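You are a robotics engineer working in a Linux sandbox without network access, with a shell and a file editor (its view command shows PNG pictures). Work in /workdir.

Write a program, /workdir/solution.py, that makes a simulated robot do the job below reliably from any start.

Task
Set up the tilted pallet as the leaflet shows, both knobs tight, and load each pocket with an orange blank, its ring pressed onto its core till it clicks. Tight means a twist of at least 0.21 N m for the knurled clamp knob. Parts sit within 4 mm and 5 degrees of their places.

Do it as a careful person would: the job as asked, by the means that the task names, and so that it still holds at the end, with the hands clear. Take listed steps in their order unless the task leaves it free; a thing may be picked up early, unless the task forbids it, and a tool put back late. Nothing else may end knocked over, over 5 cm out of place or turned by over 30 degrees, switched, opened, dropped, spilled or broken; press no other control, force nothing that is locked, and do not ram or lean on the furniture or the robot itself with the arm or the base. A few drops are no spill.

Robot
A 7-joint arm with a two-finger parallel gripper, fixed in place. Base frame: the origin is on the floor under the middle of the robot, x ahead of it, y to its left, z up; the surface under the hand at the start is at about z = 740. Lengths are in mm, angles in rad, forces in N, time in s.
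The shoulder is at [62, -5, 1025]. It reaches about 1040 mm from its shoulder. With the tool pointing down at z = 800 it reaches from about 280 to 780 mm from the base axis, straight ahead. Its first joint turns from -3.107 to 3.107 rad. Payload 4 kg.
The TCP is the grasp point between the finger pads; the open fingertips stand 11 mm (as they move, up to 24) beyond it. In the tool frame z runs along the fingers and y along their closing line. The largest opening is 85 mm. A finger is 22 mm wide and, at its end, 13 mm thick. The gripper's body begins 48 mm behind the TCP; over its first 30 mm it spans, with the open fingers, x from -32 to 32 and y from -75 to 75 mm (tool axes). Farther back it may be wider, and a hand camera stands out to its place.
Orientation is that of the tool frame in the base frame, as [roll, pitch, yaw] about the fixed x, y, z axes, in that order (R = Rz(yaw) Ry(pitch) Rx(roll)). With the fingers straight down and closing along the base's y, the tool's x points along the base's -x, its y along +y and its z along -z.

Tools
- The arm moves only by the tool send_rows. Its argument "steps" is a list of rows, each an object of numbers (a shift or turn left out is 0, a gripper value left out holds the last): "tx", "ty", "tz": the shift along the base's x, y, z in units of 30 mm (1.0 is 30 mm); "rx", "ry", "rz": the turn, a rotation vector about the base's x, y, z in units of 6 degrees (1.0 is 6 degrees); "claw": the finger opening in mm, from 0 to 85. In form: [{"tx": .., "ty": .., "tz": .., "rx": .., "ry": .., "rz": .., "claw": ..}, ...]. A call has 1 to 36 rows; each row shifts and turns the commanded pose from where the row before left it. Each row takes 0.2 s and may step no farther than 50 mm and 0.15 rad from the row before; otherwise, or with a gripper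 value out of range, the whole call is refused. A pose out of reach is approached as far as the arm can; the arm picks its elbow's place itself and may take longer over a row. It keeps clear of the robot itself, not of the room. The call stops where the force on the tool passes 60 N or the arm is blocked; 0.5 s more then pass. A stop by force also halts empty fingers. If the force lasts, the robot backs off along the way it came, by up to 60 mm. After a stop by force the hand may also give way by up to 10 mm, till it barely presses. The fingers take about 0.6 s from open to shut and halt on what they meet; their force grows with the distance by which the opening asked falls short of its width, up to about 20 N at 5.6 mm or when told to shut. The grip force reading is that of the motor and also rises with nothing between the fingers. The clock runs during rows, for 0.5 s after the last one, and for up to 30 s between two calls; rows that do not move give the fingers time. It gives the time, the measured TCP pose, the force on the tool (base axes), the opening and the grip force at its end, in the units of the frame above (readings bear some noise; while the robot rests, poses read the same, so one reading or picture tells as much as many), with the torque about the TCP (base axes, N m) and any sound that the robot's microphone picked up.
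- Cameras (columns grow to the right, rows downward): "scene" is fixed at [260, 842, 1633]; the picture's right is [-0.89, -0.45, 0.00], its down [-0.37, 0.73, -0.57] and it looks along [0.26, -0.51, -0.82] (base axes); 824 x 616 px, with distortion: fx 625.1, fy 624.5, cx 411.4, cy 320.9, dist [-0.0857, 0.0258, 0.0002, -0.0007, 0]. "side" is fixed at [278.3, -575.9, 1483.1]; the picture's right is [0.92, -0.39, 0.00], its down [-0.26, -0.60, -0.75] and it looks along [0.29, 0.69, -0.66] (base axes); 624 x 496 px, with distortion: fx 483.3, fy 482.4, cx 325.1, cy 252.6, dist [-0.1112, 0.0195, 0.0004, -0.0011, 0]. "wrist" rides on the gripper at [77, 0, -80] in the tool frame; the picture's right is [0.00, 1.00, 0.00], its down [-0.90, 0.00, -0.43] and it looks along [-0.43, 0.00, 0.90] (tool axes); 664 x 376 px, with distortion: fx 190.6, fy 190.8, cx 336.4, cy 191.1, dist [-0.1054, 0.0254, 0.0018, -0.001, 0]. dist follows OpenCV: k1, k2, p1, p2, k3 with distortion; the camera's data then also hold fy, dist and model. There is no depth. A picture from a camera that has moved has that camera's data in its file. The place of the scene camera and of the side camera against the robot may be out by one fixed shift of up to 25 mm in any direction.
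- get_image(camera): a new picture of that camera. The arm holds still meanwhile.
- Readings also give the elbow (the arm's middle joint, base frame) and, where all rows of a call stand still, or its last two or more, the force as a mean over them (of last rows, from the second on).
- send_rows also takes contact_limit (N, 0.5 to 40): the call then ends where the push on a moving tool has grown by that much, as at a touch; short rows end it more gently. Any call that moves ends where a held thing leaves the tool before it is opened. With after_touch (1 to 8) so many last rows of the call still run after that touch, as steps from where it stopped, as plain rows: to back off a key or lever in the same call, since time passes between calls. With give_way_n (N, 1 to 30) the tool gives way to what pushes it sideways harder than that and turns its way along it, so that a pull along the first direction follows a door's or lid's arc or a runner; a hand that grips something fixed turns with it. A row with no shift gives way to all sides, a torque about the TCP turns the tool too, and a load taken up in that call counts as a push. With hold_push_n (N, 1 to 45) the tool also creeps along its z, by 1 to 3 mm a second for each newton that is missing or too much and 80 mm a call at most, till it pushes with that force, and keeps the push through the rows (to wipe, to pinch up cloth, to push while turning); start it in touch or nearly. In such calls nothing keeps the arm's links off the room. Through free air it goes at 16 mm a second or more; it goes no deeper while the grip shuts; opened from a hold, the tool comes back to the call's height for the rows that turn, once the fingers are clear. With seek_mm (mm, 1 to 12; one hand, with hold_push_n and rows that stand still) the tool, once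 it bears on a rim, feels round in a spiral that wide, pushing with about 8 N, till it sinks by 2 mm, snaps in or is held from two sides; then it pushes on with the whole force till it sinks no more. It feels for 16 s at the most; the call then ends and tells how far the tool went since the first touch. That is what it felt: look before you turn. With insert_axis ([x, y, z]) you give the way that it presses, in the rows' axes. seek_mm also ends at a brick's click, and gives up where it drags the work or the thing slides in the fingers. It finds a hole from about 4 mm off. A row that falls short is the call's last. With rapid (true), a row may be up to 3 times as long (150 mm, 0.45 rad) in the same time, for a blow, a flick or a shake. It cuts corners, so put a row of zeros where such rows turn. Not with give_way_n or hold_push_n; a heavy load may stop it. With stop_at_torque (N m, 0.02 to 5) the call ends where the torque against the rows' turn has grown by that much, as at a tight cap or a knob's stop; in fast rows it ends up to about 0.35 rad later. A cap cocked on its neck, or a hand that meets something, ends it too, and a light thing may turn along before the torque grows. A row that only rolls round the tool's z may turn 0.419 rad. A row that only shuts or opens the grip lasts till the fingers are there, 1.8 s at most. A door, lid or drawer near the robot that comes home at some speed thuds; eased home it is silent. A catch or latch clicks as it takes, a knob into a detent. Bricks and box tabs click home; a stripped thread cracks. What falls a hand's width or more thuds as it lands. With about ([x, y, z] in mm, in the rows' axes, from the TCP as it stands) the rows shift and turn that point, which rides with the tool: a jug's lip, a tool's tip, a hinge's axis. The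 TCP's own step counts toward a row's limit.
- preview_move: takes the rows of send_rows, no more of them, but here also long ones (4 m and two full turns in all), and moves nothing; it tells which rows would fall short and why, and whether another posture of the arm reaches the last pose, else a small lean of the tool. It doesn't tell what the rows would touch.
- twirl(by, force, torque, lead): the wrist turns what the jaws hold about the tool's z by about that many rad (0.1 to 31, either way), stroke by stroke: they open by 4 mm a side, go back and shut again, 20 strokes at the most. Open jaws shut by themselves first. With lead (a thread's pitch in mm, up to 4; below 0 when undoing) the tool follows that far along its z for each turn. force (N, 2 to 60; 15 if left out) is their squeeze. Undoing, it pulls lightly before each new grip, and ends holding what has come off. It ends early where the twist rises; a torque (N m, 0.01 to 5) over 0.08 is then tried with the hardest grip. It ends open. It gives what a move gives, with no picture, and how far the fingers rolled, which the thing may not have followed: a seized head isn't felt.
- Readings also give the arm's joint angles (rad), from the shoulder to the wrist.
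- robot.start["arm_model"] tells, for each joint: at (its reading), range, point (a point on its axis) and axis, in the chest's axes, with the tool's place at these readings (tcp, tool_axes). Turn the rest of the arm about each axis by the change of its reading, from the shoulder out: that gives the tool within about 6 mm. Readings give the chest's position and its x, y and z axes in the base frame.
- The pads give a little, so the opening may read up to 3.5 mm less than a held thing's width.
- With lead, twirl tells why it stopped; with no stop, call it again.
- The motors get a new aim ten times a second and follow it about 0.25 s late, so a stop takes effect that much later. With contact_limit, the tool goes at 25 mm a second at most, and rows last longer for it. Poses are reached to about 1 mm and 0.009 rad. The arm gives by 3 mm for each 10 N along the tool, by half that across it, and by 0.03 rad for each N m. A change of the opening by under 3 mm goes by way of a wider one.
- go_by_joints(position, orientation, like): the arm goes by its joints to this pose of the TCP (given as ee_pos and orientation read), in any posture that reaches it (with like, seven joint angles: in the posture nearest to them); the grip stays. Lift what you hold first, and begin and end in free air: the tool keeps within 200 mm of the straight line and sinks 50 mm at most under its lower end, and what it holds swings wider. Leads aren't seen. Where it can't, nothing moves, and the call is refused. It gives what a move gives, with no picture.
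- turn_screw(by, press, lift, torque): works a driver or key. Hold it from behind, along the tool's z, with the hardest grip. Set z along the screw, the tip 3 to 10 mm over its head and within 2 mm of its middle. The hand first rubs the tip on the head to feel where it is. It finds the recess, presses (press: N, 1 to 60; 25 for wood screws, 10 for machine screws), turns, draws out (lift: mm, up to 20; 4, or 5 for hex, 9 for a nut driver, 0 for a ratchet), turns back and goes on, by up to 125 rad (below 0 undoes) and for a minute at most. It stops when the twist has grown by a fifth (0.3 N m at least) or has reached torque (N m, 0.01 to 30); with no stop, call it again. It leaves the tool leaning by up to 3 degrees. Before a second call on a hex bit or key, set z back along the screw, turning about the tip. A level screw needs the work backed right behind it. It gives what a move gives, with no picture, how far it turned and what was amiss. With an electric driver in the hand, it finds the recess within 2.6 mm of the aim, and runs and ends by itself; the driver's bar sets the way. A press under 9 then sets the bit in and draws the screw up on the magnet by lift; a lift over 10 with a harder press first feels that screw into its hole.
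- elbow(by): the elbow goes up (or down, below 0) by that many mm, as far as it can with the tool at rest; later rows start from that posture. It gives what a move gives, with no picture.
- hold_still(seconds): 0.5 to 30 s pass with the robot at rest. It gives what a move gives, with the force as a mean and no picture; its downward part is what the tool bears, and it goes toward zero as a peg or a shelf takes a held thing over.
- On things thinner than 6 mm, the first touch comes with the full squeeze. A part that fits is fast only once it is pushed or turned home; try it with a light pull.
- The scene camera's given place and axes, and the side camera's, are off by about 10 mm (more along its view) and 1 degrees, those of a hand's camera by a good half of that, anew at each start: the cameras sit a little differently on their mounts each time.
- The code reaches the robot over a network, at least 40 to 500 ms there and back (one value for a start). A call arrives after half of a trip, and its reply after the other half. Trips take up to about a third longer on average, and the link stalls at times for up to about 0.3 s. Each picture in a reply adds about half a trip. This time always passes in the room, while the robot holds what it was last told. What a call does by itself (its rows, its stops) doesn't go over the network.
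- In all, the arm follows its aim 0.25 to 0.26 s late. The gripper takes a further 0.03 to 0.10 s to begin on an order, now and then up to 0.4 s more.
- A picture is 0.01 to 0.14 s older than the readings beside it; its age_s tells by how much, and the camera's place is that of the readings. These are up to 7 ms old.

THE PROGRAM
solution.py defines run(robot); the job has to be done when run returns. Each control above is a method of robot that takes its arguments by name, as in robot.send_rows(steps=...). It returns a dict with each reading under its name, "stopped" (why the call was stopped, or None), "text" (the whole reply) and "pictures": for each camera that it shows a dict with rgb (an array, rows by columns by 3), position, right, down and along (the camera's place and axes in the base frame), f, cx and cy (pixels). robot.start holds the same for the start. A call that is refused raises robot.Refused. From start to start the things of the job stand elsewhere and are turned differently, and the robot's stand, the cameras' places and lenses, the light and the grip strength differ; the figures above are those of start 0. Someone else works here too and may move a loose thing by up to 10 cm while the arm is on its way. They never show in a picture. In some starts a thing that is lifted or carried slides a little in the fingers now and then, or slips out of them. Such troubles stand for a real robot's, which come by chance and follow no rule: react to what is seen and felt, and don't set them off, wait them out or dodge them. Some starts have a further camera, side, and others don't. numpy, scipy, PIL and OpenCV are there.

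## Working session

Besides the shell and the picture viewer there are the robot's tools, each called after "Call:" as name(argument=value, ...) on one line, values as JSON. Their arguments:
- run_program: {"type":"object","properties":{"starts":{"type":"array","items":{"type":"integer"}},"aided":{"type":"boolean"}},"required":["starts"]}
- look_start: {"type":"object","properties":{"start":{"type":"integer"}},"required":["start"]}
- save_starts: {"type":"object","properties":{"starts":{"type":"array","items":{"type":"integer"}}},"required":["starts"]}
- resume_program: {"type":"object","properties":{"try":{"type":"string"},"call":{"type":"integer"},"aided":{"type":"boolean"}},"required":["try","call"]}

Start 0 reads:
time: 0.0
ee_pos: [539.1, -70.0, 1014.2]
orientation: [3.141, 0.002, 3.142]
wrist_force: [0.4, -0.1, 0.4]
torque: [0.02, 0.0, 0.02]
grip_width: 85.1
gripper_force: 0.0
joint angles: [0.328, 0.51, 0.777, 1.41, -0.356, 1.365, -2.684]
elbow: [261.7, 59.3, 1392.5]
chest position: [-0.1, -0.1, 1024.8]
chest axes: [[1.0, -0.0002, 0.0], [0.0002, 1.0, 0.0], [0.0, 0.0, 1.0]]
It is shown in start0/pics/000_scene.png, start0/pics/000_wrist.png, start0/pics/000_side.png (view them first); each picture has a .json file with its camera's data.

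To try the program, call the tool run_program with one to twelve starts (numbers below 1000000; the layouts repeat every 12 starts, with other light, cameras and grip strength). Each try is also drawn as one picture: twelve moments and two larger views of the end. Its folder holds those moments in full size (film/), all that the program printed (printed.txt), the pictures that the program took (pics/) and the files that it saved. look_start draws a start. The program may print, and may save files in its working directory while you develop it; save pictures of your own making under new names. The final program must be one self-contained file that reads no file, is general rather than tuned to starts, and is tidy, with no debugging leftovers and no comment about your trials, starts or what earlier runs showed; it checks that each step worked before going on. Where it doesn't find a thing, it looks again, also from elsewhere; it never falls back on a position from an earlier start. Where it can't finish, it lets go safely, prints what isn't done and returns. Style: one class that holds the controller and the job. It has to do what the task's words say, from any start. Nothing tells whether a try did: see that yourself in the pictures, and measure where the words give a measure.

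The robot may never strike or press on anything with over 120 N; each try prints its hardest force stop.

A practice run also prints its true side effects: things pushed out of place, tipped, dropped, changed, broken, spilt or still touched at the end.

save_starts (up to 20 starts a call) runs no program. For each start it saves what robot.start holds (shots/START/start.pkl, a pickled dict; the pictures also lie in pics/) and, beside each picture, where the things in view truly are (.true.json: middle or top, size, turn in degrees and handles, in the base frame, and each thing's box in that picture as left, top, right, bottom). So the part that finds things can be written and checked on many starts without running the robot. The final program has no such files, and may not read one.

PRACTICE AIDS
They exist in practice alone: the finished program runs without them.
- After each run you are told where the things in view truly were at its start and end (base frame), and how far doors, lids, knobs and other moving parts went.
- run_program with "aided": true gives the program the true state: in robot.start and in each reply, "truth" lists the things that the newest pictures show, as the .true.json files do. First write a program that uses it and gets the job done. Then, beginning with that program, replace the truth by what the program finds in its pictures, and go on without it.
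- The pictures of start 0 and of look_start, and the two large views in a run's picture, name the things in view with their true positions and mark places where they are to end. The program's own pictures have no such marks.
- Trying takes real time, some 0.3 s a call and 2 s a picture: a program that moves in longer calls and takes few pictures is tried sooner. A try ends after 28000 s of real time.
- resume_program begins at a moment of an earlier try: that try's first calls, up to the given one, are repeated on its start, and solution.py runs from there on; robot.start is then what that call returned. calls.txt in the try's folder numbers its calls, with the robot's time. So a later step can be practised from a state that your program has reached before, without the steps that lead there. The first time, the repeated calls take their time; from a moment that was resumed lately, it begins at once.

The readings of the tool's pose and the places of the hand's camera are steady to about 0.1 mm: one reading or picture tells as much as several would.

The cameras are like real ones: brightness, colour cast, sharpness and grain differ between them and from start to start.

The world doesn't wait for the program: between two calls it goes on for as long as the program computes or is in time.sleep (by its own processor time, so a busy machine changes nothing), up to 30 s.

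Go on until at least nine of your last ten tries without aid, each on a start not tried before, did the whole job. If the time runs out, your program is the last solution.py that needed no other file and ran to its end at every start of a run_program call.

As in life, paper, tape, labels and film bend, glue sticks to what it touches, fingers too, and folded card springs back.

```bash
cd /workdir; ls -laR . | head -50; cat start0/pics/*.json; nproc; free -g; python3 -c "import cv2, numpy, scipy, sys; print(cv2.__version__, numpy.__version__, scipy.__version__, sys.version)"
```

```text
.:
total 16
drwxr-xr-x  4 agent agent 4096 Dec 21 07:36 .
drwxr-xr-x 22 root  root  4096 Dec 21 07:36 ..
drwxr-xr-x  2 agent agent 4096 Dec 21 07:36 pics
drwxr-xr-x  3 agent agent 4096 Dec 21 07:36 start0

./pics:
total 8
drwxr-xr-x 2 agent agent 4096 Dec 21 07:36 .
drwxr-xr-x 4 agent agent 4096 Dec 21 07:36 ..

./start0:
total 12
drwxr-xr-x 3 agent agent 4096 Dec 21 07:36 .
drwxr-xr-x 4 agent agent 4096 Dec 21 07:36 ..
drwxr-xr-x 2 agent agent 4096 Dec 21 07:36 pics

./start0/pics:
total 1356
drwxr-xr-x 2 agent agent   4096 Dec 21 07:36 .
drwxr-xr-x 3 agent agent   4096 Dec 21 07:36 ..
-rw-r--r-- 1 agent agent    275 Jan  1  1970 000_scene.json
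-rw-r--r-- 1 agent agent 628633 Jan  1  1970 000_scene.png
-rw-r--r-- 1 agent agent    276 Jan  1  1970 000_side.json
-rw-r--r-- 1 agent agent 415764 Jan  1  1970 000_side.png
-rw-r--r-- 1 agent agent    269 Jan  1  1970 000_wrist.json
-rw-r--r-- 1 agent agent 315708 Jan  1  1970 000_wrist.png
{"position": [260.0, 842.0, 1633.0], "right": [-0.8918, -0.4525, 0.0], "down": [-0.3705, 0.7303, -0.574], "along": [0.2597, -0.5118, -0.8189], "f": 625.1, "cx": 411.4, "cy": 320.9, "fy": 624.5, "dist": [-0.0857, 0.0258, 0.0002, -0.0007, 0], "model": "radial", "age_s": 0.032}{"position": [278.3, -575.9, 1483.1], "right": [0.9211, -0.3893, 0.0], "down": [-0.2556, -0.6048, -0.7543], "along": [0.2936, 0.6948, -0.6566], "f": 483.3, "cx": 325.1, "cy": 252.6, "fy": 482.4, "dist": [-0.1112, 0.0195, 0.0004, -0.0011, 0], "model": "radial", "age_s": 0.047}{"position": [462.2, -70.3, 1093.4], "right": [0.0, 1.0, -0.0015], "down": [0.9022, 0.0006, 0.4313], "along": [0.4313, -0.0013, -0.9022], "f": 190.6, "cx": 336.4, "cy": 191.1, "fy": 190.8, "dist": [-0.1054, 0.0254, 0.0018, -0.001, 0], "model": "radial", "age_s": 0.017}2
               total        used        free      shared  buff/cache   available
Mem:               3           0           3           0           0           3
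Swap:              0           0           0
4.12.0 2.3.5 1.16.1 3.13.15 (main, Aug  5 2026, 12:25:43) [GCC 15.3.0]
```

View /workdir/start0/pics/000_scene.png

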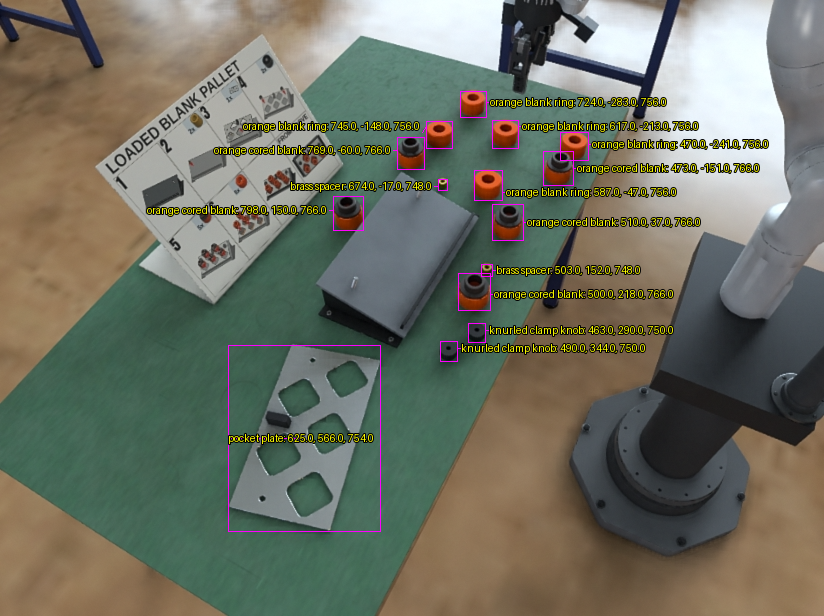

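View /workdir/start0/pics/000_wrist.png

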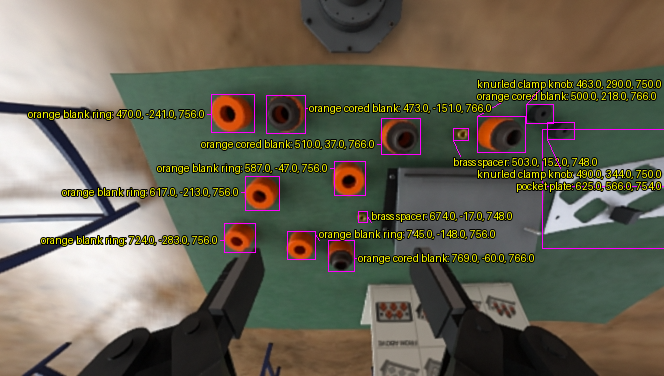

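View /workdir/start0/pics/000_side.png

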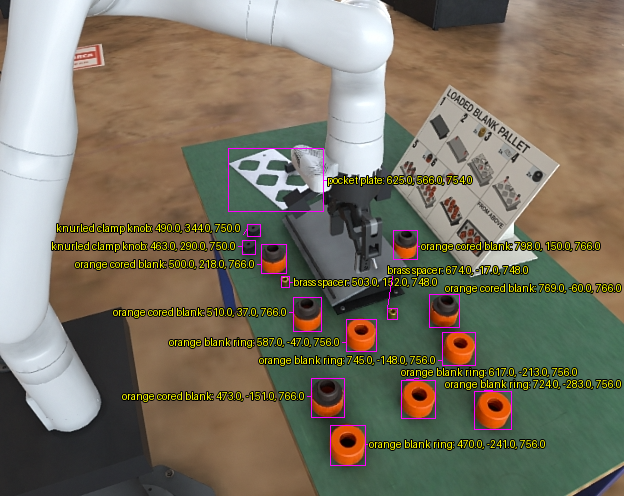

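Call:
save_starts(starts=[0,1,2,3,4,5,6,7,8,9,10,11])

```text
shots/0: start.pkl, pics/000_scene.true.json, pics/000_wrist.true.json, pics/000_side.true.json
shots/1: start.pkl, pics/000_scene.true.json, pics/000_wrist.true.json, pics/000_side.true.json
shots/2: start.pkl, pics/000_scene.true.json, pics/000_wrist.true.json, pics/000_side.true.json
shots/3: start.pkl, pics/000_scene.true.json, pics/000_wrist.true.json, pics/000_side.true.json
shots/4: start.pkl, pics/000_scene.true.json, pics/000_wrist.true.json, pics/000_side.true.json
shots/5: start.pkl, pics/000_scene.true.json, pics/000_wrist.true.json, pics/000_side.true.json
shots/6: start.pkl, pics/000_scene.true.json, pics/000_wrist.true.json, pics/000_side.true.json
shots/7: start.pkl, pics/000_scene.true.json, pics/000_wrist.true.json, pics/000_side.true.json
shots/8: start.pkl, pics/000_scene.true.json, pics/000_wrist.true.json, pics/000_side.true.json
shots/9: start.pkl, pics/000_scene.true.json, pics/000_wrist.true.json, pics/000_side.true.json
shots/10: start.pkl, pics/000_scene.true.json, pics/000_wrist.true.json, pics/000_side.true.json
shots/11: start.pkl, pics/000_scene.true.json, pics/000_wrist.true.json, pics/000_side.true.json
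```

```bash
cd /workdir; ls -R shots/0; cat shots/0/pics/000_scene.true.json; echo; python3 -c "
import pickle
d=pickle.load(open('shots/0/start.pkl','rb'))
for k,v in d.items():
    if k=='pictures':
        for c,p in v.items():
            print(c,{a:(b if a!='rgb' else b.shape) for a,b in p.items()})
    else: print(k,':',v)
"
```

```text
shots/0:
pics
start.pkl

shots/0/pics:
000_scene.json
000_scene.png
000_scene.true.json
000_side.json
000_side.png
000_side.true.json
000_wrist.json
000_wrist.png
000_wrist.true.json
{"time_s": 0.0, "things": [{"name": "pocket plate", "centre": [625.0, 566.0, 754.0], "size": [290.0, 156.0, 28.0], "yaw": -75.0, "tilt": 0, "foot_top_z": [740.0, 768.0], "box": [228, 345, 380, 531]}, {"name": "brass spacer", "centre": [503.0, 152.0, 748.0], "size": [18.0, 18.0, 16.0], "yaw": 5.0, "tilt": 0, "foot_top_z": [740.0, 756.0], "box": [481, 264, 492, 276]}, {"name": "brass spacer", "centre": [674.0, -17.0, 748.0], "size": [18.0, 18.0, 16.0], "yaw": 161.0, "tilt": 0, "foot_top_z": [740.0, 756.0], "box": [438, 179, 447, 190]}, {"name": "orange cored blank", "centre": [500.0, 218.0, 766.0], "size": [55.0, 55.0, 52.0], "yaw": 179.0, "tilt": 0, "foot_top_z": [740.0, 792.0], "box": [458, 273, 490, 310]}, {"name": "orange cored blank", "centre": [769.0, -60.0, 766.0], "size": [55.0, 55.0, 52.0], "yaw": 77.0, "tilt": 0, "foot_top_z": [740.0, 792.0], "box": [397, 137, 424, 169]}, {"name": "orange cored blank", "centre": [473.0, -151.0, 766.0], "size": [55.0, 55.0, 52.0], "yaw": 56.0, "tilt": 0, "foot_top_z": [740.0, 792.0], "box": [543, 151, 573, 185]}, {"name": "orange cored blank", "centre": [510.0, 37.0, 766.0], "size": [55.0, 55.0, 52.0], "yaw": -170.0, "tilt": 0, "foot_top_z": [740.0, 792.0], "box": [492, 204, 523, 240]}, {"name": "orange cored blank",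 "centre": [798.0, 150.0, 766.0], "size": [55.0, 55.0, 52.0], "yaw": -177.0, "tilt": 0, "foot_top_z": [740.0, 792.0], "box": [333, 196, 363, 230]}, {"name": "knurled clamp knob", "centre": [490.0, 344.0, 750.0], "size": [30.0, 30.0, 20.0], "yaw": 133.0, "tilt": 0, "foot_top_z": [740.0, 760.0], "box": [440, 341, 457, 361]}, {"name": "knurled clamp knob", "centre": [463.0, 290.0, 750.0], "size": [30.0, 30.0, 20.0], "yaw": 7.0, "tilt": 0, "foot_top_z": [740.0, 760.0], "box": [468, 323, 485, 342]}, {"name": "orange blank ring", "centre": [745.0, -148.0, 756.0], "size": [55.0, 55.0, 32.0], "yaw": -125.0, "tilt": 0, "foot_top_z": [740.0, 772.0], "box": [426, 121, 452, 148]}, {"name": "orange blank ring", "centre": [587.0, -47.0, 756.0], "size": [55.0, 55.0, 32.0], "yaw": -71.0, "tilt": 0, "foot_top_z": [740.0, 772.0], "box": [474, 170, 502, 200]}, {"name": "orange blank ring", "centre": [724.0, -283.0, 756.0], "size": [55.0, 55.0, 32.0], "yaw": 33.0, "tilt": 0, "foot_top_z": [740.0, 772.0], "box": [460, 91, 486, 117]}, {"name": "orange blank ring", "centre": [617.0, -213.0, 756.0], "size": [55.0, 55.0, 32.0], "yaw": 158.0, "tilt": 0, "foot_top_z": [740.0, 772.0], "box": [492, 120, 518, 148]}, {"name": "orange blank ring", "centre": [470.0, -241.0, 756.0], "size": [55.0, 55.0, 32.0], "yaw": 7.0, "tilt": 0, "foot_top_z": [740.0, 772.0], "box": [560, 132, 588, 160]}]}
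stopped : None
text : time: 0.0
ee_pos: [539.1, -70.0, 1014.2]
orientation: [3.141, 0.002, 3.142]
wrist_force: [0.4, -0.1, 0.4]
torque: [0.02, 0.0, 0.02]
grip_width: 85.1
gripper_force: 0.0
joint angles: [0.328, 0.51, 0.777, 1.41, -0.356, 1.365, -2.684]
elbow: [261.7, 59.3, 1392.5]
chest position: [-0.1, -0.1, 1024.8]
chest axes: [[1.0, -0.0002, 0.0], [0.0002, 1.0, 0.0], [0.0, 0.0, 1.0]]
time : 0.0
ee_pos : [539.1, -70.0, 1014.2]
orientation : [3.141, 0.002, 3.142]
wrist_force : [0.4, -0.1, 0.4]
torque : [0.02, 0.0, 0.02]
grip_width : 85.1
gripper_force : 0.0
joint angles : [0.328, 0.51, 0.777, 1.41, -0.356, 1.365, -2.684]
elbow : [261.7, 59.3, 1392.5]
chest position : [-0.1, -0.1, 1024.8]
chest axes : [[1.0, -0.0002, 0.0], [0.0002, 1.0, 0.0], [0.0, 0.0, 1.0]]
scene {'position': array([ 260.,  842., 1633.]), 'right': array([-0.8918, -0.4525,  0.    ]), 'down': array([-0.3705,  0.7303, -0.574 ]), 'along': array([ 0.2597, -0.5118, -0.8189]), 'f': 625.1, 'cx': 411.4, 'cy': 320.9, 'fy': 624.5, 'dist': array([-0.0857,  0.0258,  0.0002, -0.0007,  0.    ]), 'model': 'radial', 'age_s': 0.032, 'rgb': (616, 824, 3)}
wrist {'position': array([ 462.2,  -70.3, 1093.4]), 'right': array([ 0.    ,  1.    , -0.0015]), 'down': array([9.022e-01, 6.000e-04, 4.313e-01]), 'along': array([ 0.4313, -0.0013, -0.9022]), 'f': 190.6, 'cx': 336.4, 'cy': 191.1, 'fy': 190.8, 'dist': array([-0.1054,  0.0254,  0.0018, -0.001 ,  0.    ]), 'model': 'radial', 'age_s': 0.017, 'rgb': (376, 664, 3)}
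side {'position': array([ 278.3, -575.9, 1483.1]), 'right': array([ 0.9211, -0.3893,  0.    ]), 'down': array([-0.2556, -0.6048, -0.7543]), 'along': array([ 0.2936,  0.6948, -0.6566]), 'f': 483.3, 'cx': 325.1, 'cy': 252.6, 'fy': 482.4, 'dist': array([-0.1112,  0.0195,  0.0004, -0.0011,  0.    ]), 'model': 'radial', 'age_s': 0.047, 'rgb': (496, 624, 3)}
arm_model : {'at': [0.3276, 0.50929, 0.7772, 1.41058, -0.35692, 1.36415, -2.68414], 'range': [[-3.05433, 3.05433], [-2.19911, 2.19911], [-3.05433, 3.05433], [0.03491, 2.53073], [-3.05433, 3.05433], [-2.04204, 2.04204], [-3.05433, 3.05433]], 'point': [[60.0, 0.0, -128.4], [61.7, -5.1, 0.0], [160.9, 21.9, 183.7], [260.2, 60.4, 365.2], [445.5, -24.2, 320.5], [538.6, -69.9, 299.0], [538.9, -69.8, 131.5]], 'axis': [[0.0, 0.0, 1.0], [-0.3218, 0.9468, 0.0], [-0.4616, -0.1569, -0.8731], [0.3503, 0.872, -0.3419], [-0.8782, 0.4327, 0.2038], [0.442, 0.897, 0.0001], [-0.0013, 0.0005, 1.0]], 'slides': [False, False, False, False, False, False, False], 'tcp': [539.1, -69.8, -10.5], 'tool_axes': [[-1.0, 0.0004, -0.0013], [0.0004, 1.0, -0.0005], [0.0013, -0.0005, -1.0]]}
```

```bash
cd /workdir; mkdir -p v; python3 -c "
import pickle,cv2,numpy as np
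ims=[]
for s in range(12):
    d=pickle.load(open(f'shots/{s}/start.pkl','rb'))
    print(s,d['ee_pos'],d['orientation'],{c:(p['rgb'].shape,np.round(p['position']).tolist(),p['f']) for c,p in d['pictures'].items()})
    im=d['pictures']['scene']['rgb'][:,:,::-1]
    ims.append(cv2.resize(im,(824,616)))
for k in range(3):
    cv2.imwrite(f'v/sc{k}.png',np.vstack([np.hstack(ims[4*k:4*k+2]),np.hstack(ims[4*k+2:4*k+4])]))
"
```

```text
0 [539.1, -70.0, 1014.2] [3.141, 0.002, 3.142] {'scene': ((616, 824, 3), [260.0, 842.0, 1633.0], 625.1), 'wrist': ((376, 664, 3), [462.0, -70.0, 1093.0], 190.6), 'side': ((496, 624, 3), [278.0, -576.0, 1483.0], 483.3)}
1 [458.3, 38.8, 1090.2] [-3.141, 0.0, -3.141] {'scene': ((616, 824, 3), [-372.0, 550.0, 1508.0], 516.8), 'wrist': ((376, 664, 3), [382.0, 39.0, 1169.0], 190.6), 'side': ((496, 624, 3), [817.0, -690.0, 1702.0], 612.5)}
2 [321.0, 329.1, 1004.3] [-3.141, 0.0, 3.141] {'scene': ((616, 824, 3), [-174.0, -780.0, 1624.0], 782.0), 'wrist': ((376, 664, 3), [244.0, 329.0, 1084.0], 190.6), 'side': ((496, 624, 3), [-605.0, -1414.0, 2096.0], 612.5)}
3 [539.3, -67.8, 1010.4] [3.141, 0.002, 3.142] {'scene': ((616, 824, 3), [-340.0, 316.0, 1610.0], 639.5), 'wrist': ((376, 664, 3), [463.0, -67.0, 1090.0], 190.6), 'side': ((496, 624, 3), [333.0, 1041.0, 1611.0], 504.1)}
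4 [538.3, 74.5, 1014.0] [-3.141, 0.0, -3.141] {'scene': ((616, 824, 3), [-362.0, 787.0, 1594.0], 545.3), 'wrist': ((376, 664, 3), [461.0, 74.0, 1093.0], 190.6), 'side': ((496, 624, 3), [-862.0, 1045.0, 2090.0], 612.5)}
5 [449.8, 94.8, 1036.2] [3.141, 0.0, 3.141] {'scene': ((616, 824, 3), [-376.0, 759.0, 1508.0], 553.3), 'wrist': ((376, 664, 3), [373.0, 94.0, 1116.0], 190.6), 'side': ((496, 624, 3), [-1069.0, 546.0, 1958.0], 612.5)}
6 [428.7, 162.9, 1049.0] [-3.141, 0.0, 3.141] {'scene': ((616, 824, 3), [30.0, 920.0, 1481.0], 696.5), 'wrist': ((376, 664, 3), [352.0, 163.0, 1128.0], 190.6), 'side': ((496, 624, 3), [57.0, -458.0, 1481.0], 503.4)}
7 [422.5, 181.6, 1009.1] [3.142, 0.0, 3.142] {'scene': ((616, 824, 3), [446.0, -400.0, 1564.0], 668.0), 'wrist': ((376, 664, 3), [346.0, 182.0, 1089.0], 190.6), 'side': ((496, 624, 3), [-275.0, 634.0, 1563.0], 459.9)}
8 [497.7, -107.9, 1014.0] [-3.141, 0.0, 3.141] {'scene': ((616, 824, 3), [-67.0, -998.0, 1829.0], 782.0), 'wrist': ((376, 664, 3), [421.0, -108.0, 1094.0], 190.6), 'side': ((496, 624, 3), [-52.0, 562.0, 1401.0], 502.7)}
9 [537.5, -81.8, 1021.8] [-3.141, 0.002, 3.142] {'scene': ((616, 824, 3), [-304.0, 422.0, 1534.0], 629.5), 'wrist': ((376, 664, 3), [460.0, -82.0, 1101.0], 190.6), 'side': ((496, 624, 3), [-870.0, 472.0, 2023.0], 612.5)}
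10 [93.2, 364.6, 1098.4] [3.141, 0.0, -3.141] {'scene': ((616, 824, 3), [594.0, -503.0, 1426.0], 649.2), 'wrist': ((376, 664, 3), [16.0, 365.0, 1178.0], 190.6), 'side': ((496, 624, 3), [712.0, -939.0, 2079.0], 612.5)}
11 [163.2, 405.9, 1104.7] [-3.141, 0.0, 3.141] {'scene': ((616, 824, 3), [276.0, -246.0, 1701.0], 731.9), 'wrist': ((376, 664, 3), [86.0, 405.0, 1184.0], 190.6), 'side': ((496, 624, 3), [273.0, -884.0, 2124.0], 612.5)}
```

View /workdir/v/sc0.png

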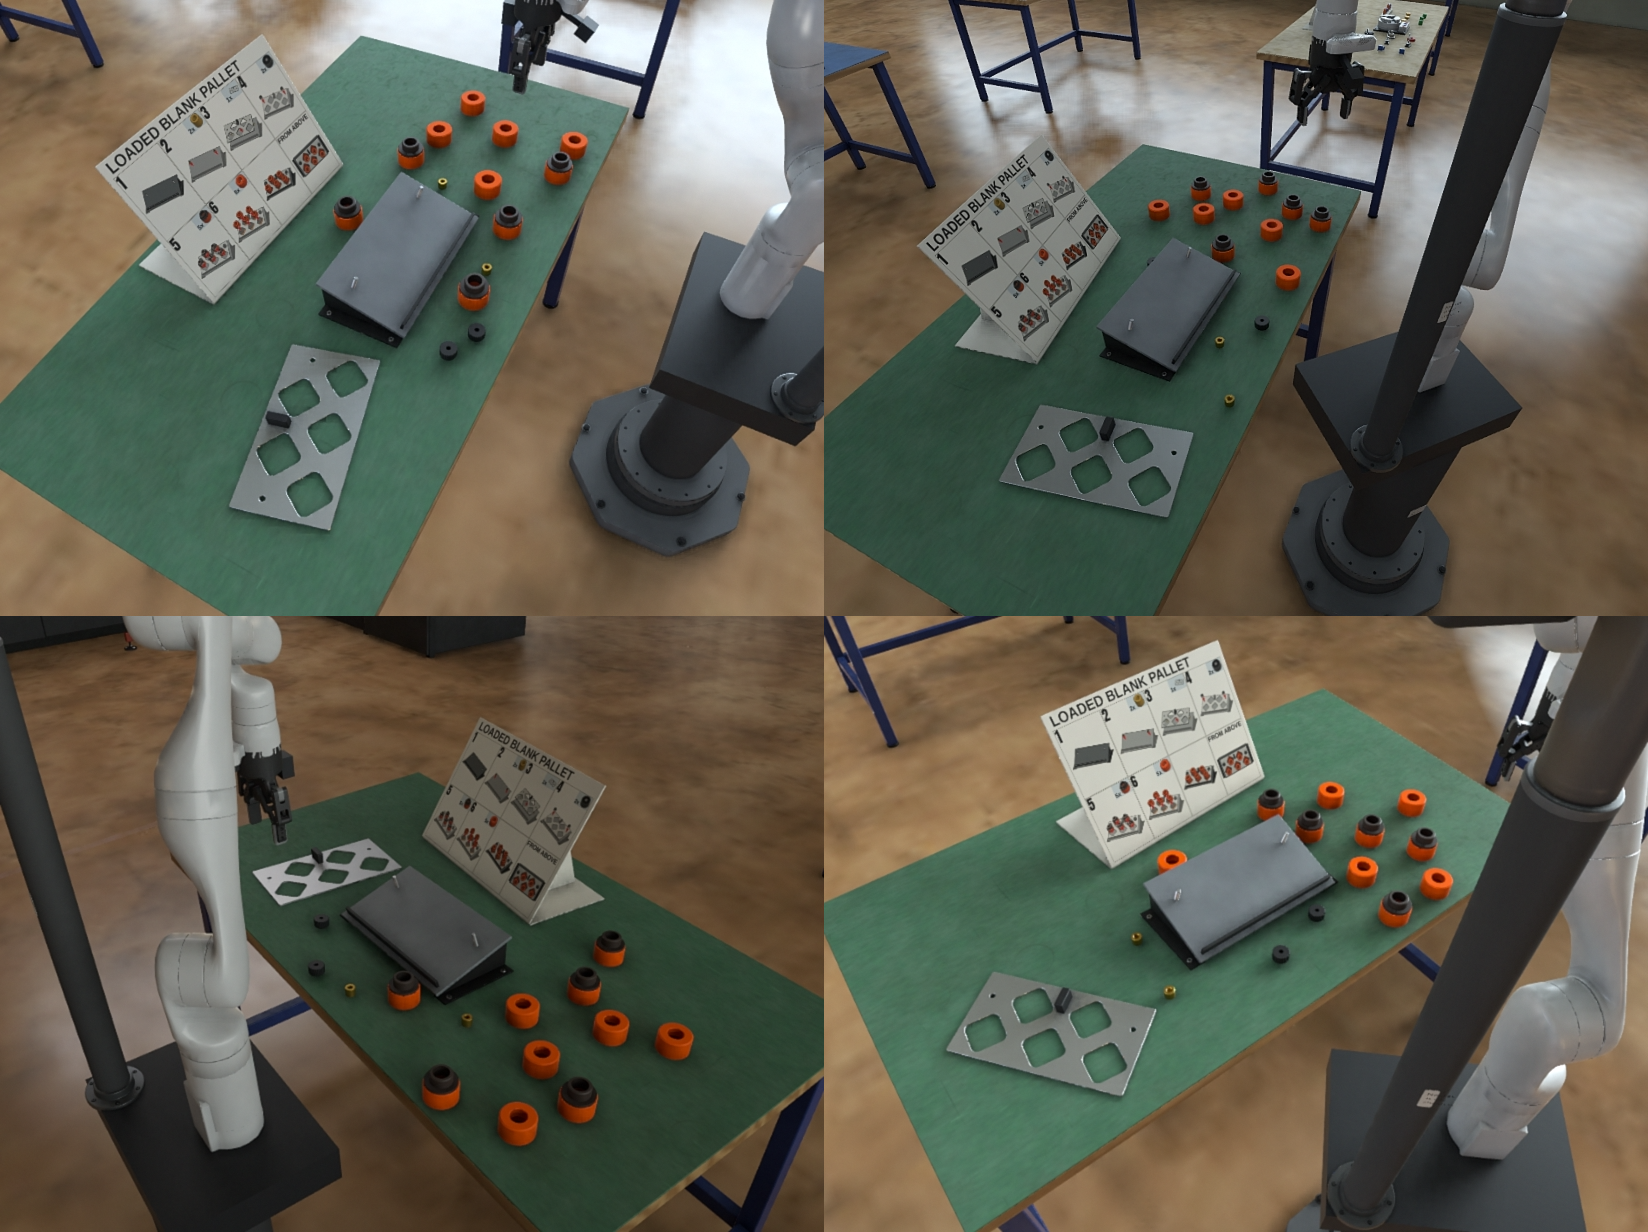

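View /workdir/v/sc1.png

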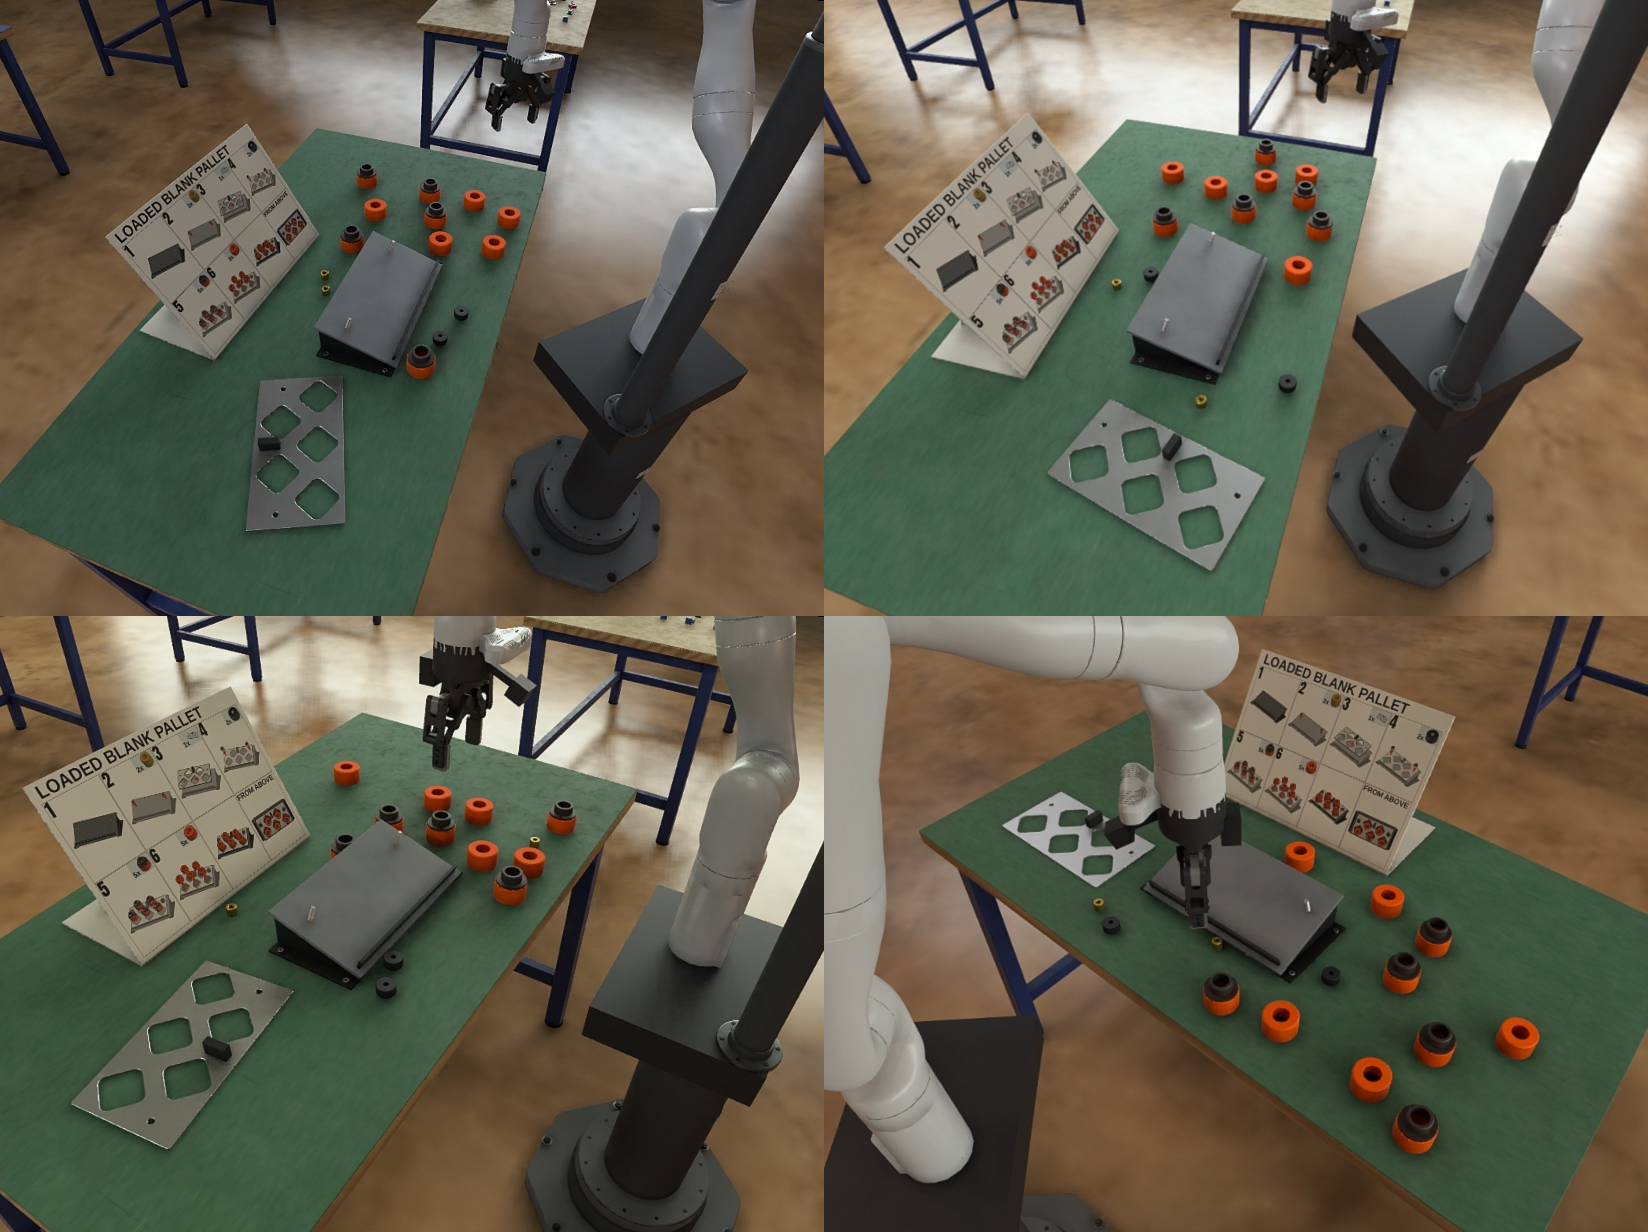

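View /workdir/v/sc2.png

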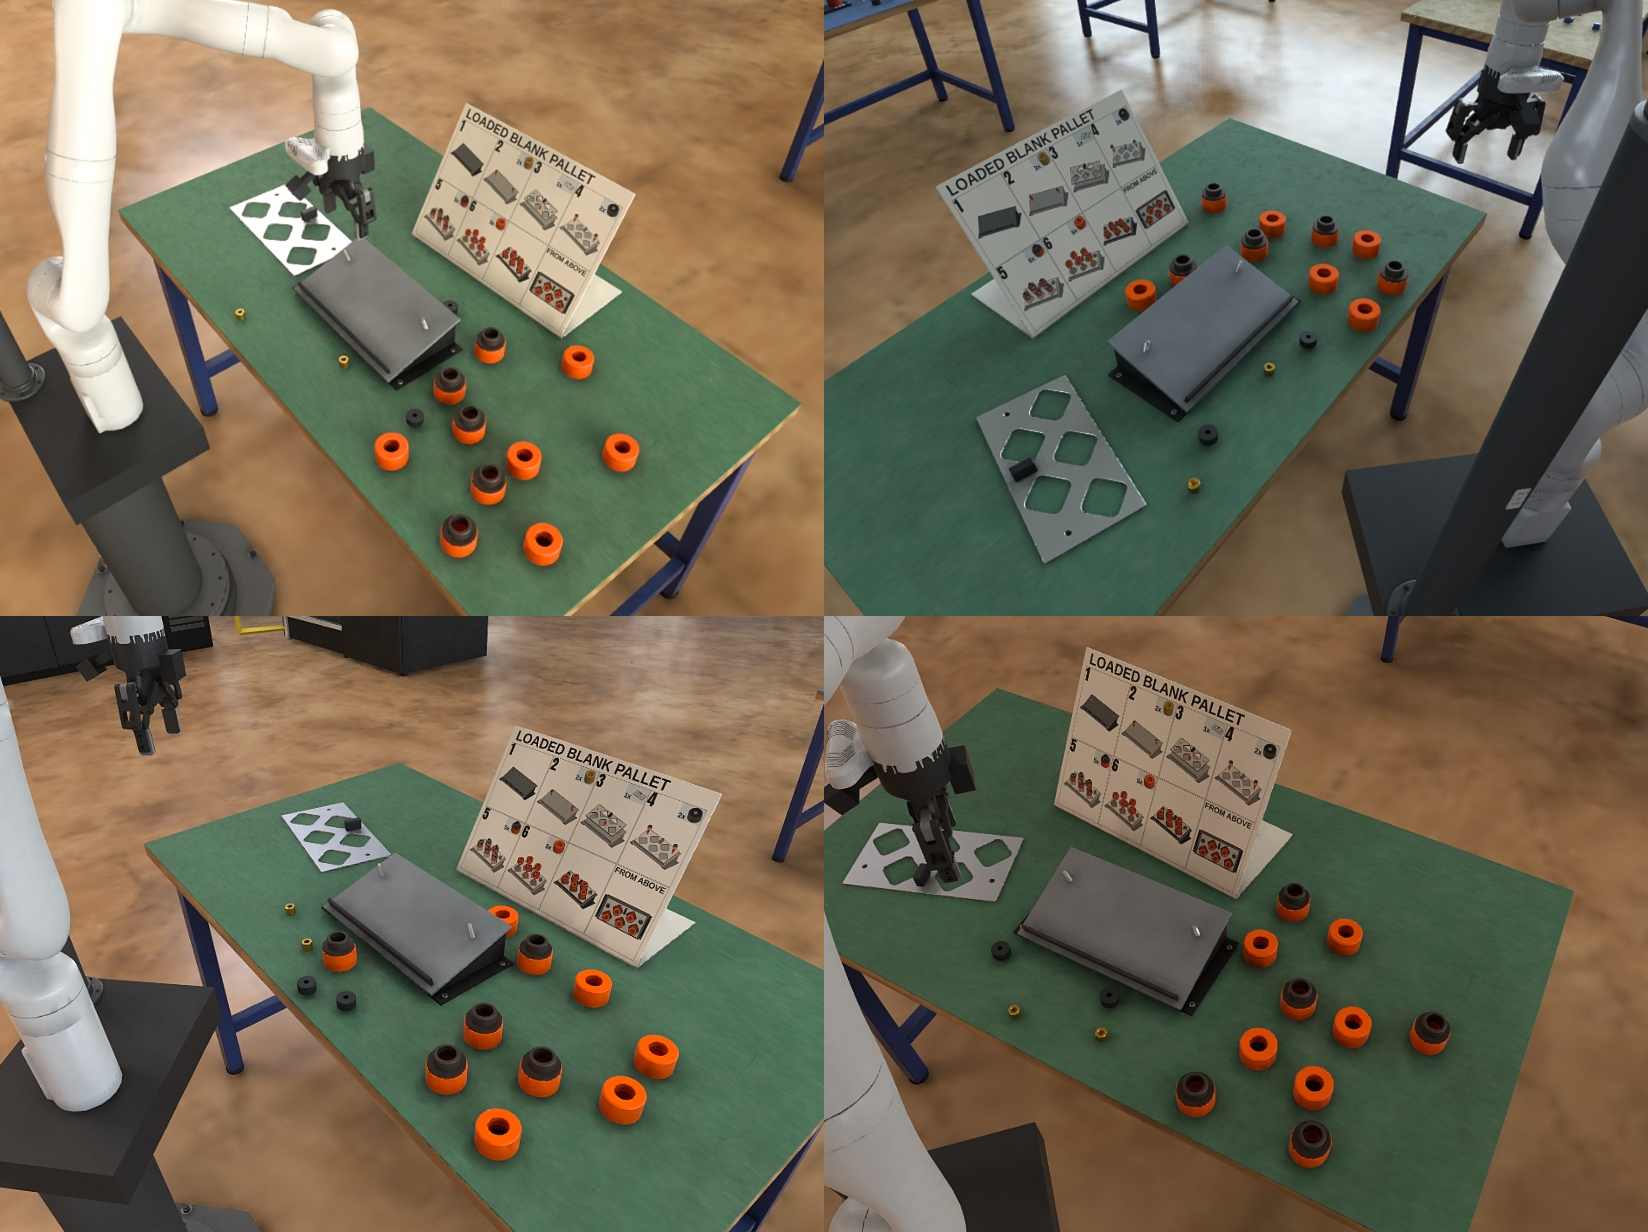

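```bash
cd /workdir; python3 -c "
import pickle,cv2,numpy as np,json
for s in range(12):
    T={}
    for c in ['scene','wrist','side']:
        for t in json.load(open(f'shots/{s}/pics/000_{c}.true.json'))['things']:
            T[(t['name'],tuple(t['centre']))]=t
    print('==',s,len(T))
    for n in sorted(set(k[0] for k in T)):
        ts=[t for k,t in T.items() if k[0]==n]
        print('  ',n,ts[0]['size'],ts[0]['foot_top_z'],[(int(t['centre'][0]),int(t['centre'][1])) for t in ts], ts[0]['yaw'] if 'plate' in n else '')
# leaflet rectify
def rect(s,pts):
    d=pickle.load(open(f'shots/{s}/start.pkl','rb'))
    im=d['pictures']['scene']['rgb'][:,:,::-1]
    H=cv2.getPerspectiveTransform(np.float32(pts),np.float32([[0,0],[1400,0],[1400,900],[0,900]]))
    return cv2.warpPerspective(im,H,(1400,900),flags=cv2.INTER_LANCZOS4)
cv2.imwrite('v/l6.png',rect(6,[[22,170],[233,71],[311,222],[141,349]]))
cv2.imwrite('v/l11.png',rect(11,[[263,31],[468,112],[413,281],[231,190]]))
"
```

```text
== 0 15
   brass spacer [18.0, 18.0, 16.0] [740.0, 756.0] [(503, 152), (674, -17)] 
   knurled clamp knob [30.0, 30.0, 20.0] [740.0, 760.0] [(490, 344), (463, 290)] 
   orange blank ring [55.0, 55.0, 32.0] [740.0, 772.0] [(745, -148), (587, -47), (724, -283), (617, -213), (470, -241)] 
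   orange cored blank [55.0, 55.0, 52.0] [740.0, 792.0] [(500, 218), (769, -60), (473, -151), (510, 37), (798, 150)] 
   pocket plate [290.0, 156.0, 28.0] [740.0, 768.0] [(625, 566)] -75.0
== 1 15
   brass spacer [18.0, 18.0, 16.0] [740.0, 756.0] [(124, 368), (265, 335)] 
   knurled clamp knob [30.0, 30.0, 20.0] [740.0, 760.0] [(281, 236), (552, 393)] 
   orange blank ring [55.0, 55.0, 32.0] [740.0, 772.0] [(568, 84), (758, 322), (699, 218), (733, 122), (388, 125)] 
   orange cored blank [55.0, 55.0, 52.0] [740.0, 792.0] [(558, -50), (534, 226), (634, -7), (767, 3), (808, 188)] 
   pocket plate [290.0, 156.0, 28.0] [740.0, 768.0] [(101, 613)] -123.0
== 2 15
   brass spacer [18.0, 18.0, 16.0] [740.0, 756.0] [(358, 150), (473, -31)] 
   knurled clamp knob [30.0, 30.0, 20.0] [740.0, 760.0] [(425, 361), (341, 236)] 
   orange blank ring [55.0, 55.0, 32.0] [740.0, 772.0] [(386, -252), (556, -74), (644, -191), (502, -177), (702, -274)] 
   orange cored blank [55.0, 55.0, 52.0] [740.0, 792.0] [(338, -135), (424, 81), (483, -274), (799, -46), (681, -95)] 
   pocket plate [290.0, 156.0, 28.0] [740.0, 768.0] [(543, 539)] -5.0
== 3 15
   brass spacer [18.0, 18.0, 16.0] [740.0, 756.0] [(229, 481), (332, 558)] 
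   knurled clamp knob [30.0, 30.0, 20.0] [740.0, 760.0] [(329, 308), (431, 252)] 
   orange blank ring [55.0, 55.0, 32.0] [740.0, 772.0] [(533, 30), (544, 170), (512, 528), (771, 62), (770, 235)] 
   orange cored blank [55.0, 55.0, 52.0] [740.0, 792.0] [(453, 111), (655, 275), (635, 50), (659, 154), (711, 359)] 
   pocket plate [290.0, 156.0, 28.0] [740.0, 768.0] [(139, 651)] -97.0
== 4 15
   brass spacer [18.0, 18.0, 16.0] [740.0, 756.0] [(480, 558), (528, 543)] 
   knurled clamp knob [30.0, 30.0, 20.0] [740.0, 760.0] [(292, 326), (251, 399)] 
   orange blank ring [55.0, 55.0, 32.0] [740.0, 772.0] [(523, 55), (692, 346), (620, 98), (442, 152), (506, 260)] 
   orange cored blank [55.0, 55.0, 52.0] [740.0, 792.0] [(209, 464), (599, 224), (699, 187), (831, 310), (602, 446)] 
   pocket plate [290.0, 156.0, 28.0] [740.0, 768.0] [(148, 733)] -21.0
== 5 15
   brass spacer [18.0, 18.0, 16.0] [740.0, 756.0] [(116, 564), (447, 593)] 
   knurled clamp knob [30.0, 30.0, 20.0] [740.0, 760.0] [(80, 422), (438, 523)] 
   orange blank ring [55.0, 55.0, 32.0] [740.0, 772.0] [(592, 54), (307, 258), (756, 338), (616, 154), (648, 273)] 
   orange cored blank [55.0, 55.0, 52.0] [740.0, 792.0] [(402, 143), (723, 93), (514, 110), (534, 260), (572, 435)] 
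   pocket plate [290.0, 156.0, 28.0] [740.0, 768.0] [(31, 681)] -147.0
== 6 15
   brass spacer [18.0, 18.0, 16.0] [740.0, 756.0] [(741, 332), (400, -121)] 
   knurled clamp knob [30.0, 30.0, 20.0] [740.0, 760.0] [(448, 295), (426, 350)] 
   orange blank ring [55.0, 55.0, 32.0] [740.0, 772.0] [(378, -45), (459, -19), (845, -139), (535, -154), (627, -150)] 
   orange cored blank [55.0, 55.0, 52.0] [740.0, 792.0] [(374, 42), (562, -48), (383, -211), (665, 112), (656, -14)] 
   pocket plate [290.0, 156.0, 28.0] [740.0, 768.0] [(598, 574)] 98.0
== 7 15
   brass spacer [18.0, 18.0, 16.0] [740.0, 756.0] [(450, 337), (248, 445)] 
   knurled clamp knob [30.0, 30.0, 20.0] [740.0, 760.0] [(273, 389), (626, 248)] 
   orange blank ring [55.0, 55.0, 32.0] [740.0, 772.0] [(648, 55), (535, 165), (617, 538), (880, 104), (754, 406)] 
   orange cored blank [55.0, 55.0, 52.0] [740.0, 792.0] [(450, 221), (810, 310), (753, 103), (738, 239), (691, -25)] 
   pocket plate [290.0, 156.0, 28.0] [740.0, 768.0] [(190, 655)] -45.0
== 8 16
   brass spacer [18.0, 18.0, 16.0] [740.0, 756.0] [(349, 64), (435, -163)] 
   knurled clamp knob [30.0, 30.0, 20.0] [740.0, 760.0] [(455, -347), (676, -180)] 
   leaflet [420.0, 193.0, 265.0] [740.0, 1005.0] [(875, -151)] 
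   orange blank ring [55.0, 55.0, 32.0] [740.0, 772.0] [(454, -655), (537, -528), (380, -379), (673, -617), (764, -435)] 
   orange cored blank [55.0, 55.0, 52.0] [740.0, 792.0] [(514, -419), (543, -335), (460, -526), (364, -566), (664, -307)] 
   pocket plate [290.0, 156.0, 28.0] [740.0, 768.0] [(576, 240)] -92.0
== 9 15
   brass spacer [18.0, 18.0, 16.0] [740.0, 756.0] [(364, 299), (164, 439)] 
   knurled clamp knob [30.0, 30.0, 20.0] [740.0, 760.0] [(246, 411), (418, 221)] 
   orange blank ring [55.0, 55.0, 32.0] [740.0, 772.0] [(460, 112), (747, 230), (568, 506), (564, 162), (653, 54)] 
   orange cored blank [55.0, 55.0, 52.0] [740.0, 792.0] [(675, 279), (543, 33), (851, 342), (699, 129), (616, 423)] 
   pocket plate [290.0, 156.0, 28.0] [740.0, 768.0] [(239, 643)] 27.0
== 10 15
   brass spacer [18.0, 18.0, 16.0] [740.0, 756.0] [(230, 434), (288, 332)] 
   knurled clamp knob [30.0, 30.0, 20.0] [740.0, 760.0] [(315, 224), (383, 196)] 
   orange blank ring [55.0, 55.0, 32.0] [740.0, 772.0] [(615, -26), (616, 423), (757, 258), (774, 42), (830, 122)] 
   orange cored blank [55.0, 55.0, 52.0] [740.0, 792.0] [(351, 302), (670, 76), (546, 67), (592, 153), (670, 326)] 
   pocket plate [290.0, 156.0, 28.0] [740.0, 768.0] [(243, 742)] -58.0
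== 11 15
   brass spacer [18.0, 18.0, 16.0] [740.0, 756.0] [(161, 400), (281, 323)] 
   knurled clamp knob [30.0, 30.0, 20.0] [740.0, 760.0] [(155, 521), (306, 381)] 
   orange blank ring [55.0, 55.0, 32.0] [740.0, 772.0] [(551, 145), (496, 228), (558, 400), (642, 221), (698, 382)] 
   orange cored blank [55.0, 55.0, 52.0] [740.0, 792.0] [(388, 184), (516, 67), (582, 289), (750, 174), (641, 472)] 
   pocket plate [290.0, 156.0, 28.0] [740.0, 768.0] [(60, 769)] 154.0
```

View /workdir/v/l6.png

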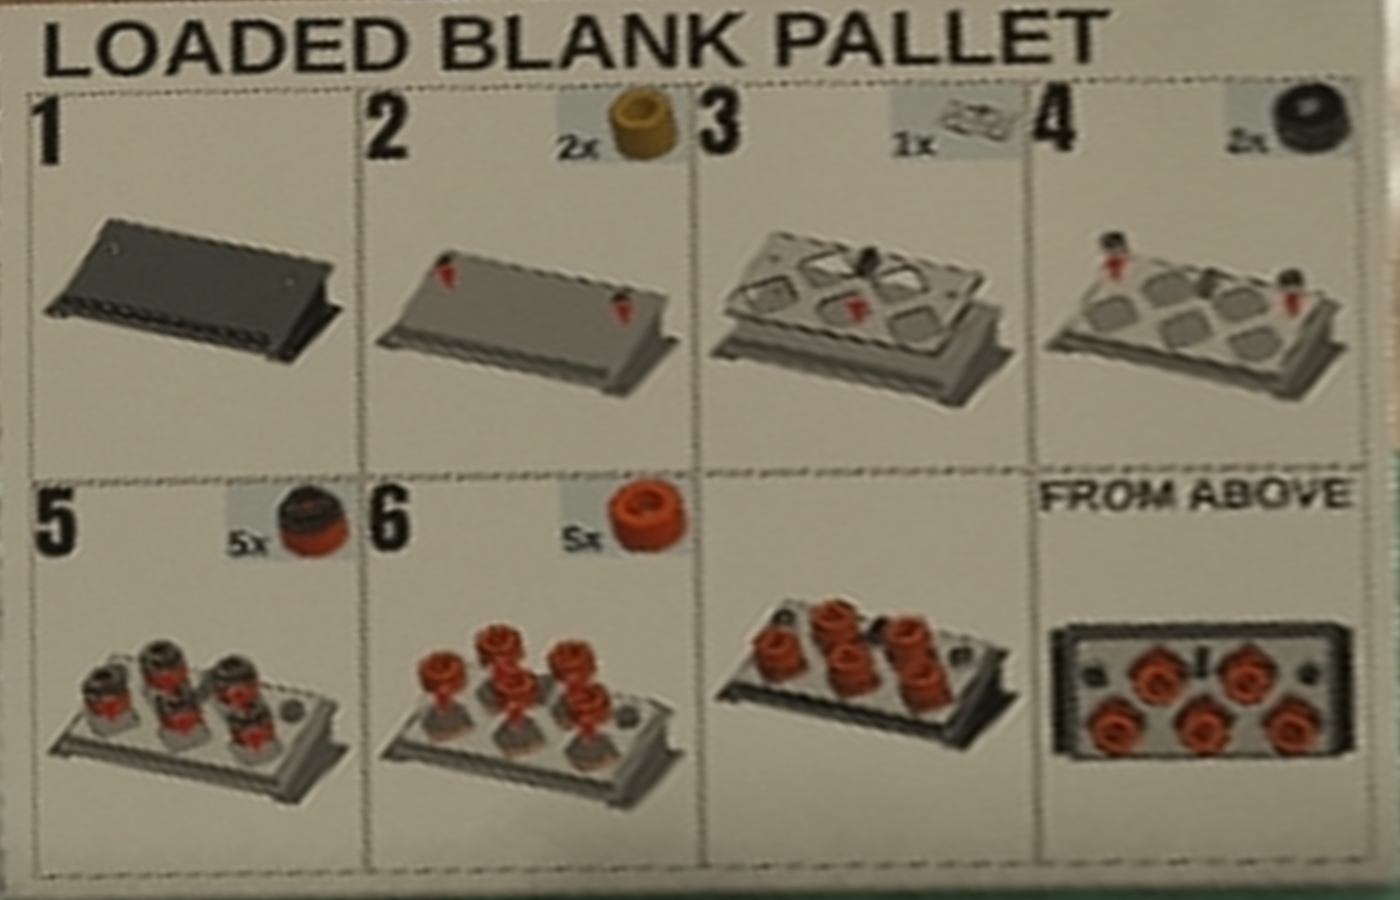

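Call:
look_start(start=6)

```text
time: 0.0
ee_pos: [428.7, 162.9, 1049.0]
orientation: [-3.141, 0.0, 3.141]
wrist_force: [0.1, 0.2, -0.3]
torque: [0.02, -0.01, 0.01]
grip_width: 85.2
gripper_force: 0.0
joint angles: [-0.188, 0.337, -0.829, 1.559, 0.251, 1.358, 2.475]
elbow: [191.7, -31.3, 1421.4]
chest position: [-0.1, -0.1, 1024.8]
chest axes: [[1.0, 0.0, 0.0], [0.0, 1.0, 0.0], [0.0, 0.0, 1.0]]
pictures: runs/002_start6/pics/000_scene.png, runs/002_start6/pics/000_wrist.png, runs/002_start6/pics/000_side.png
```

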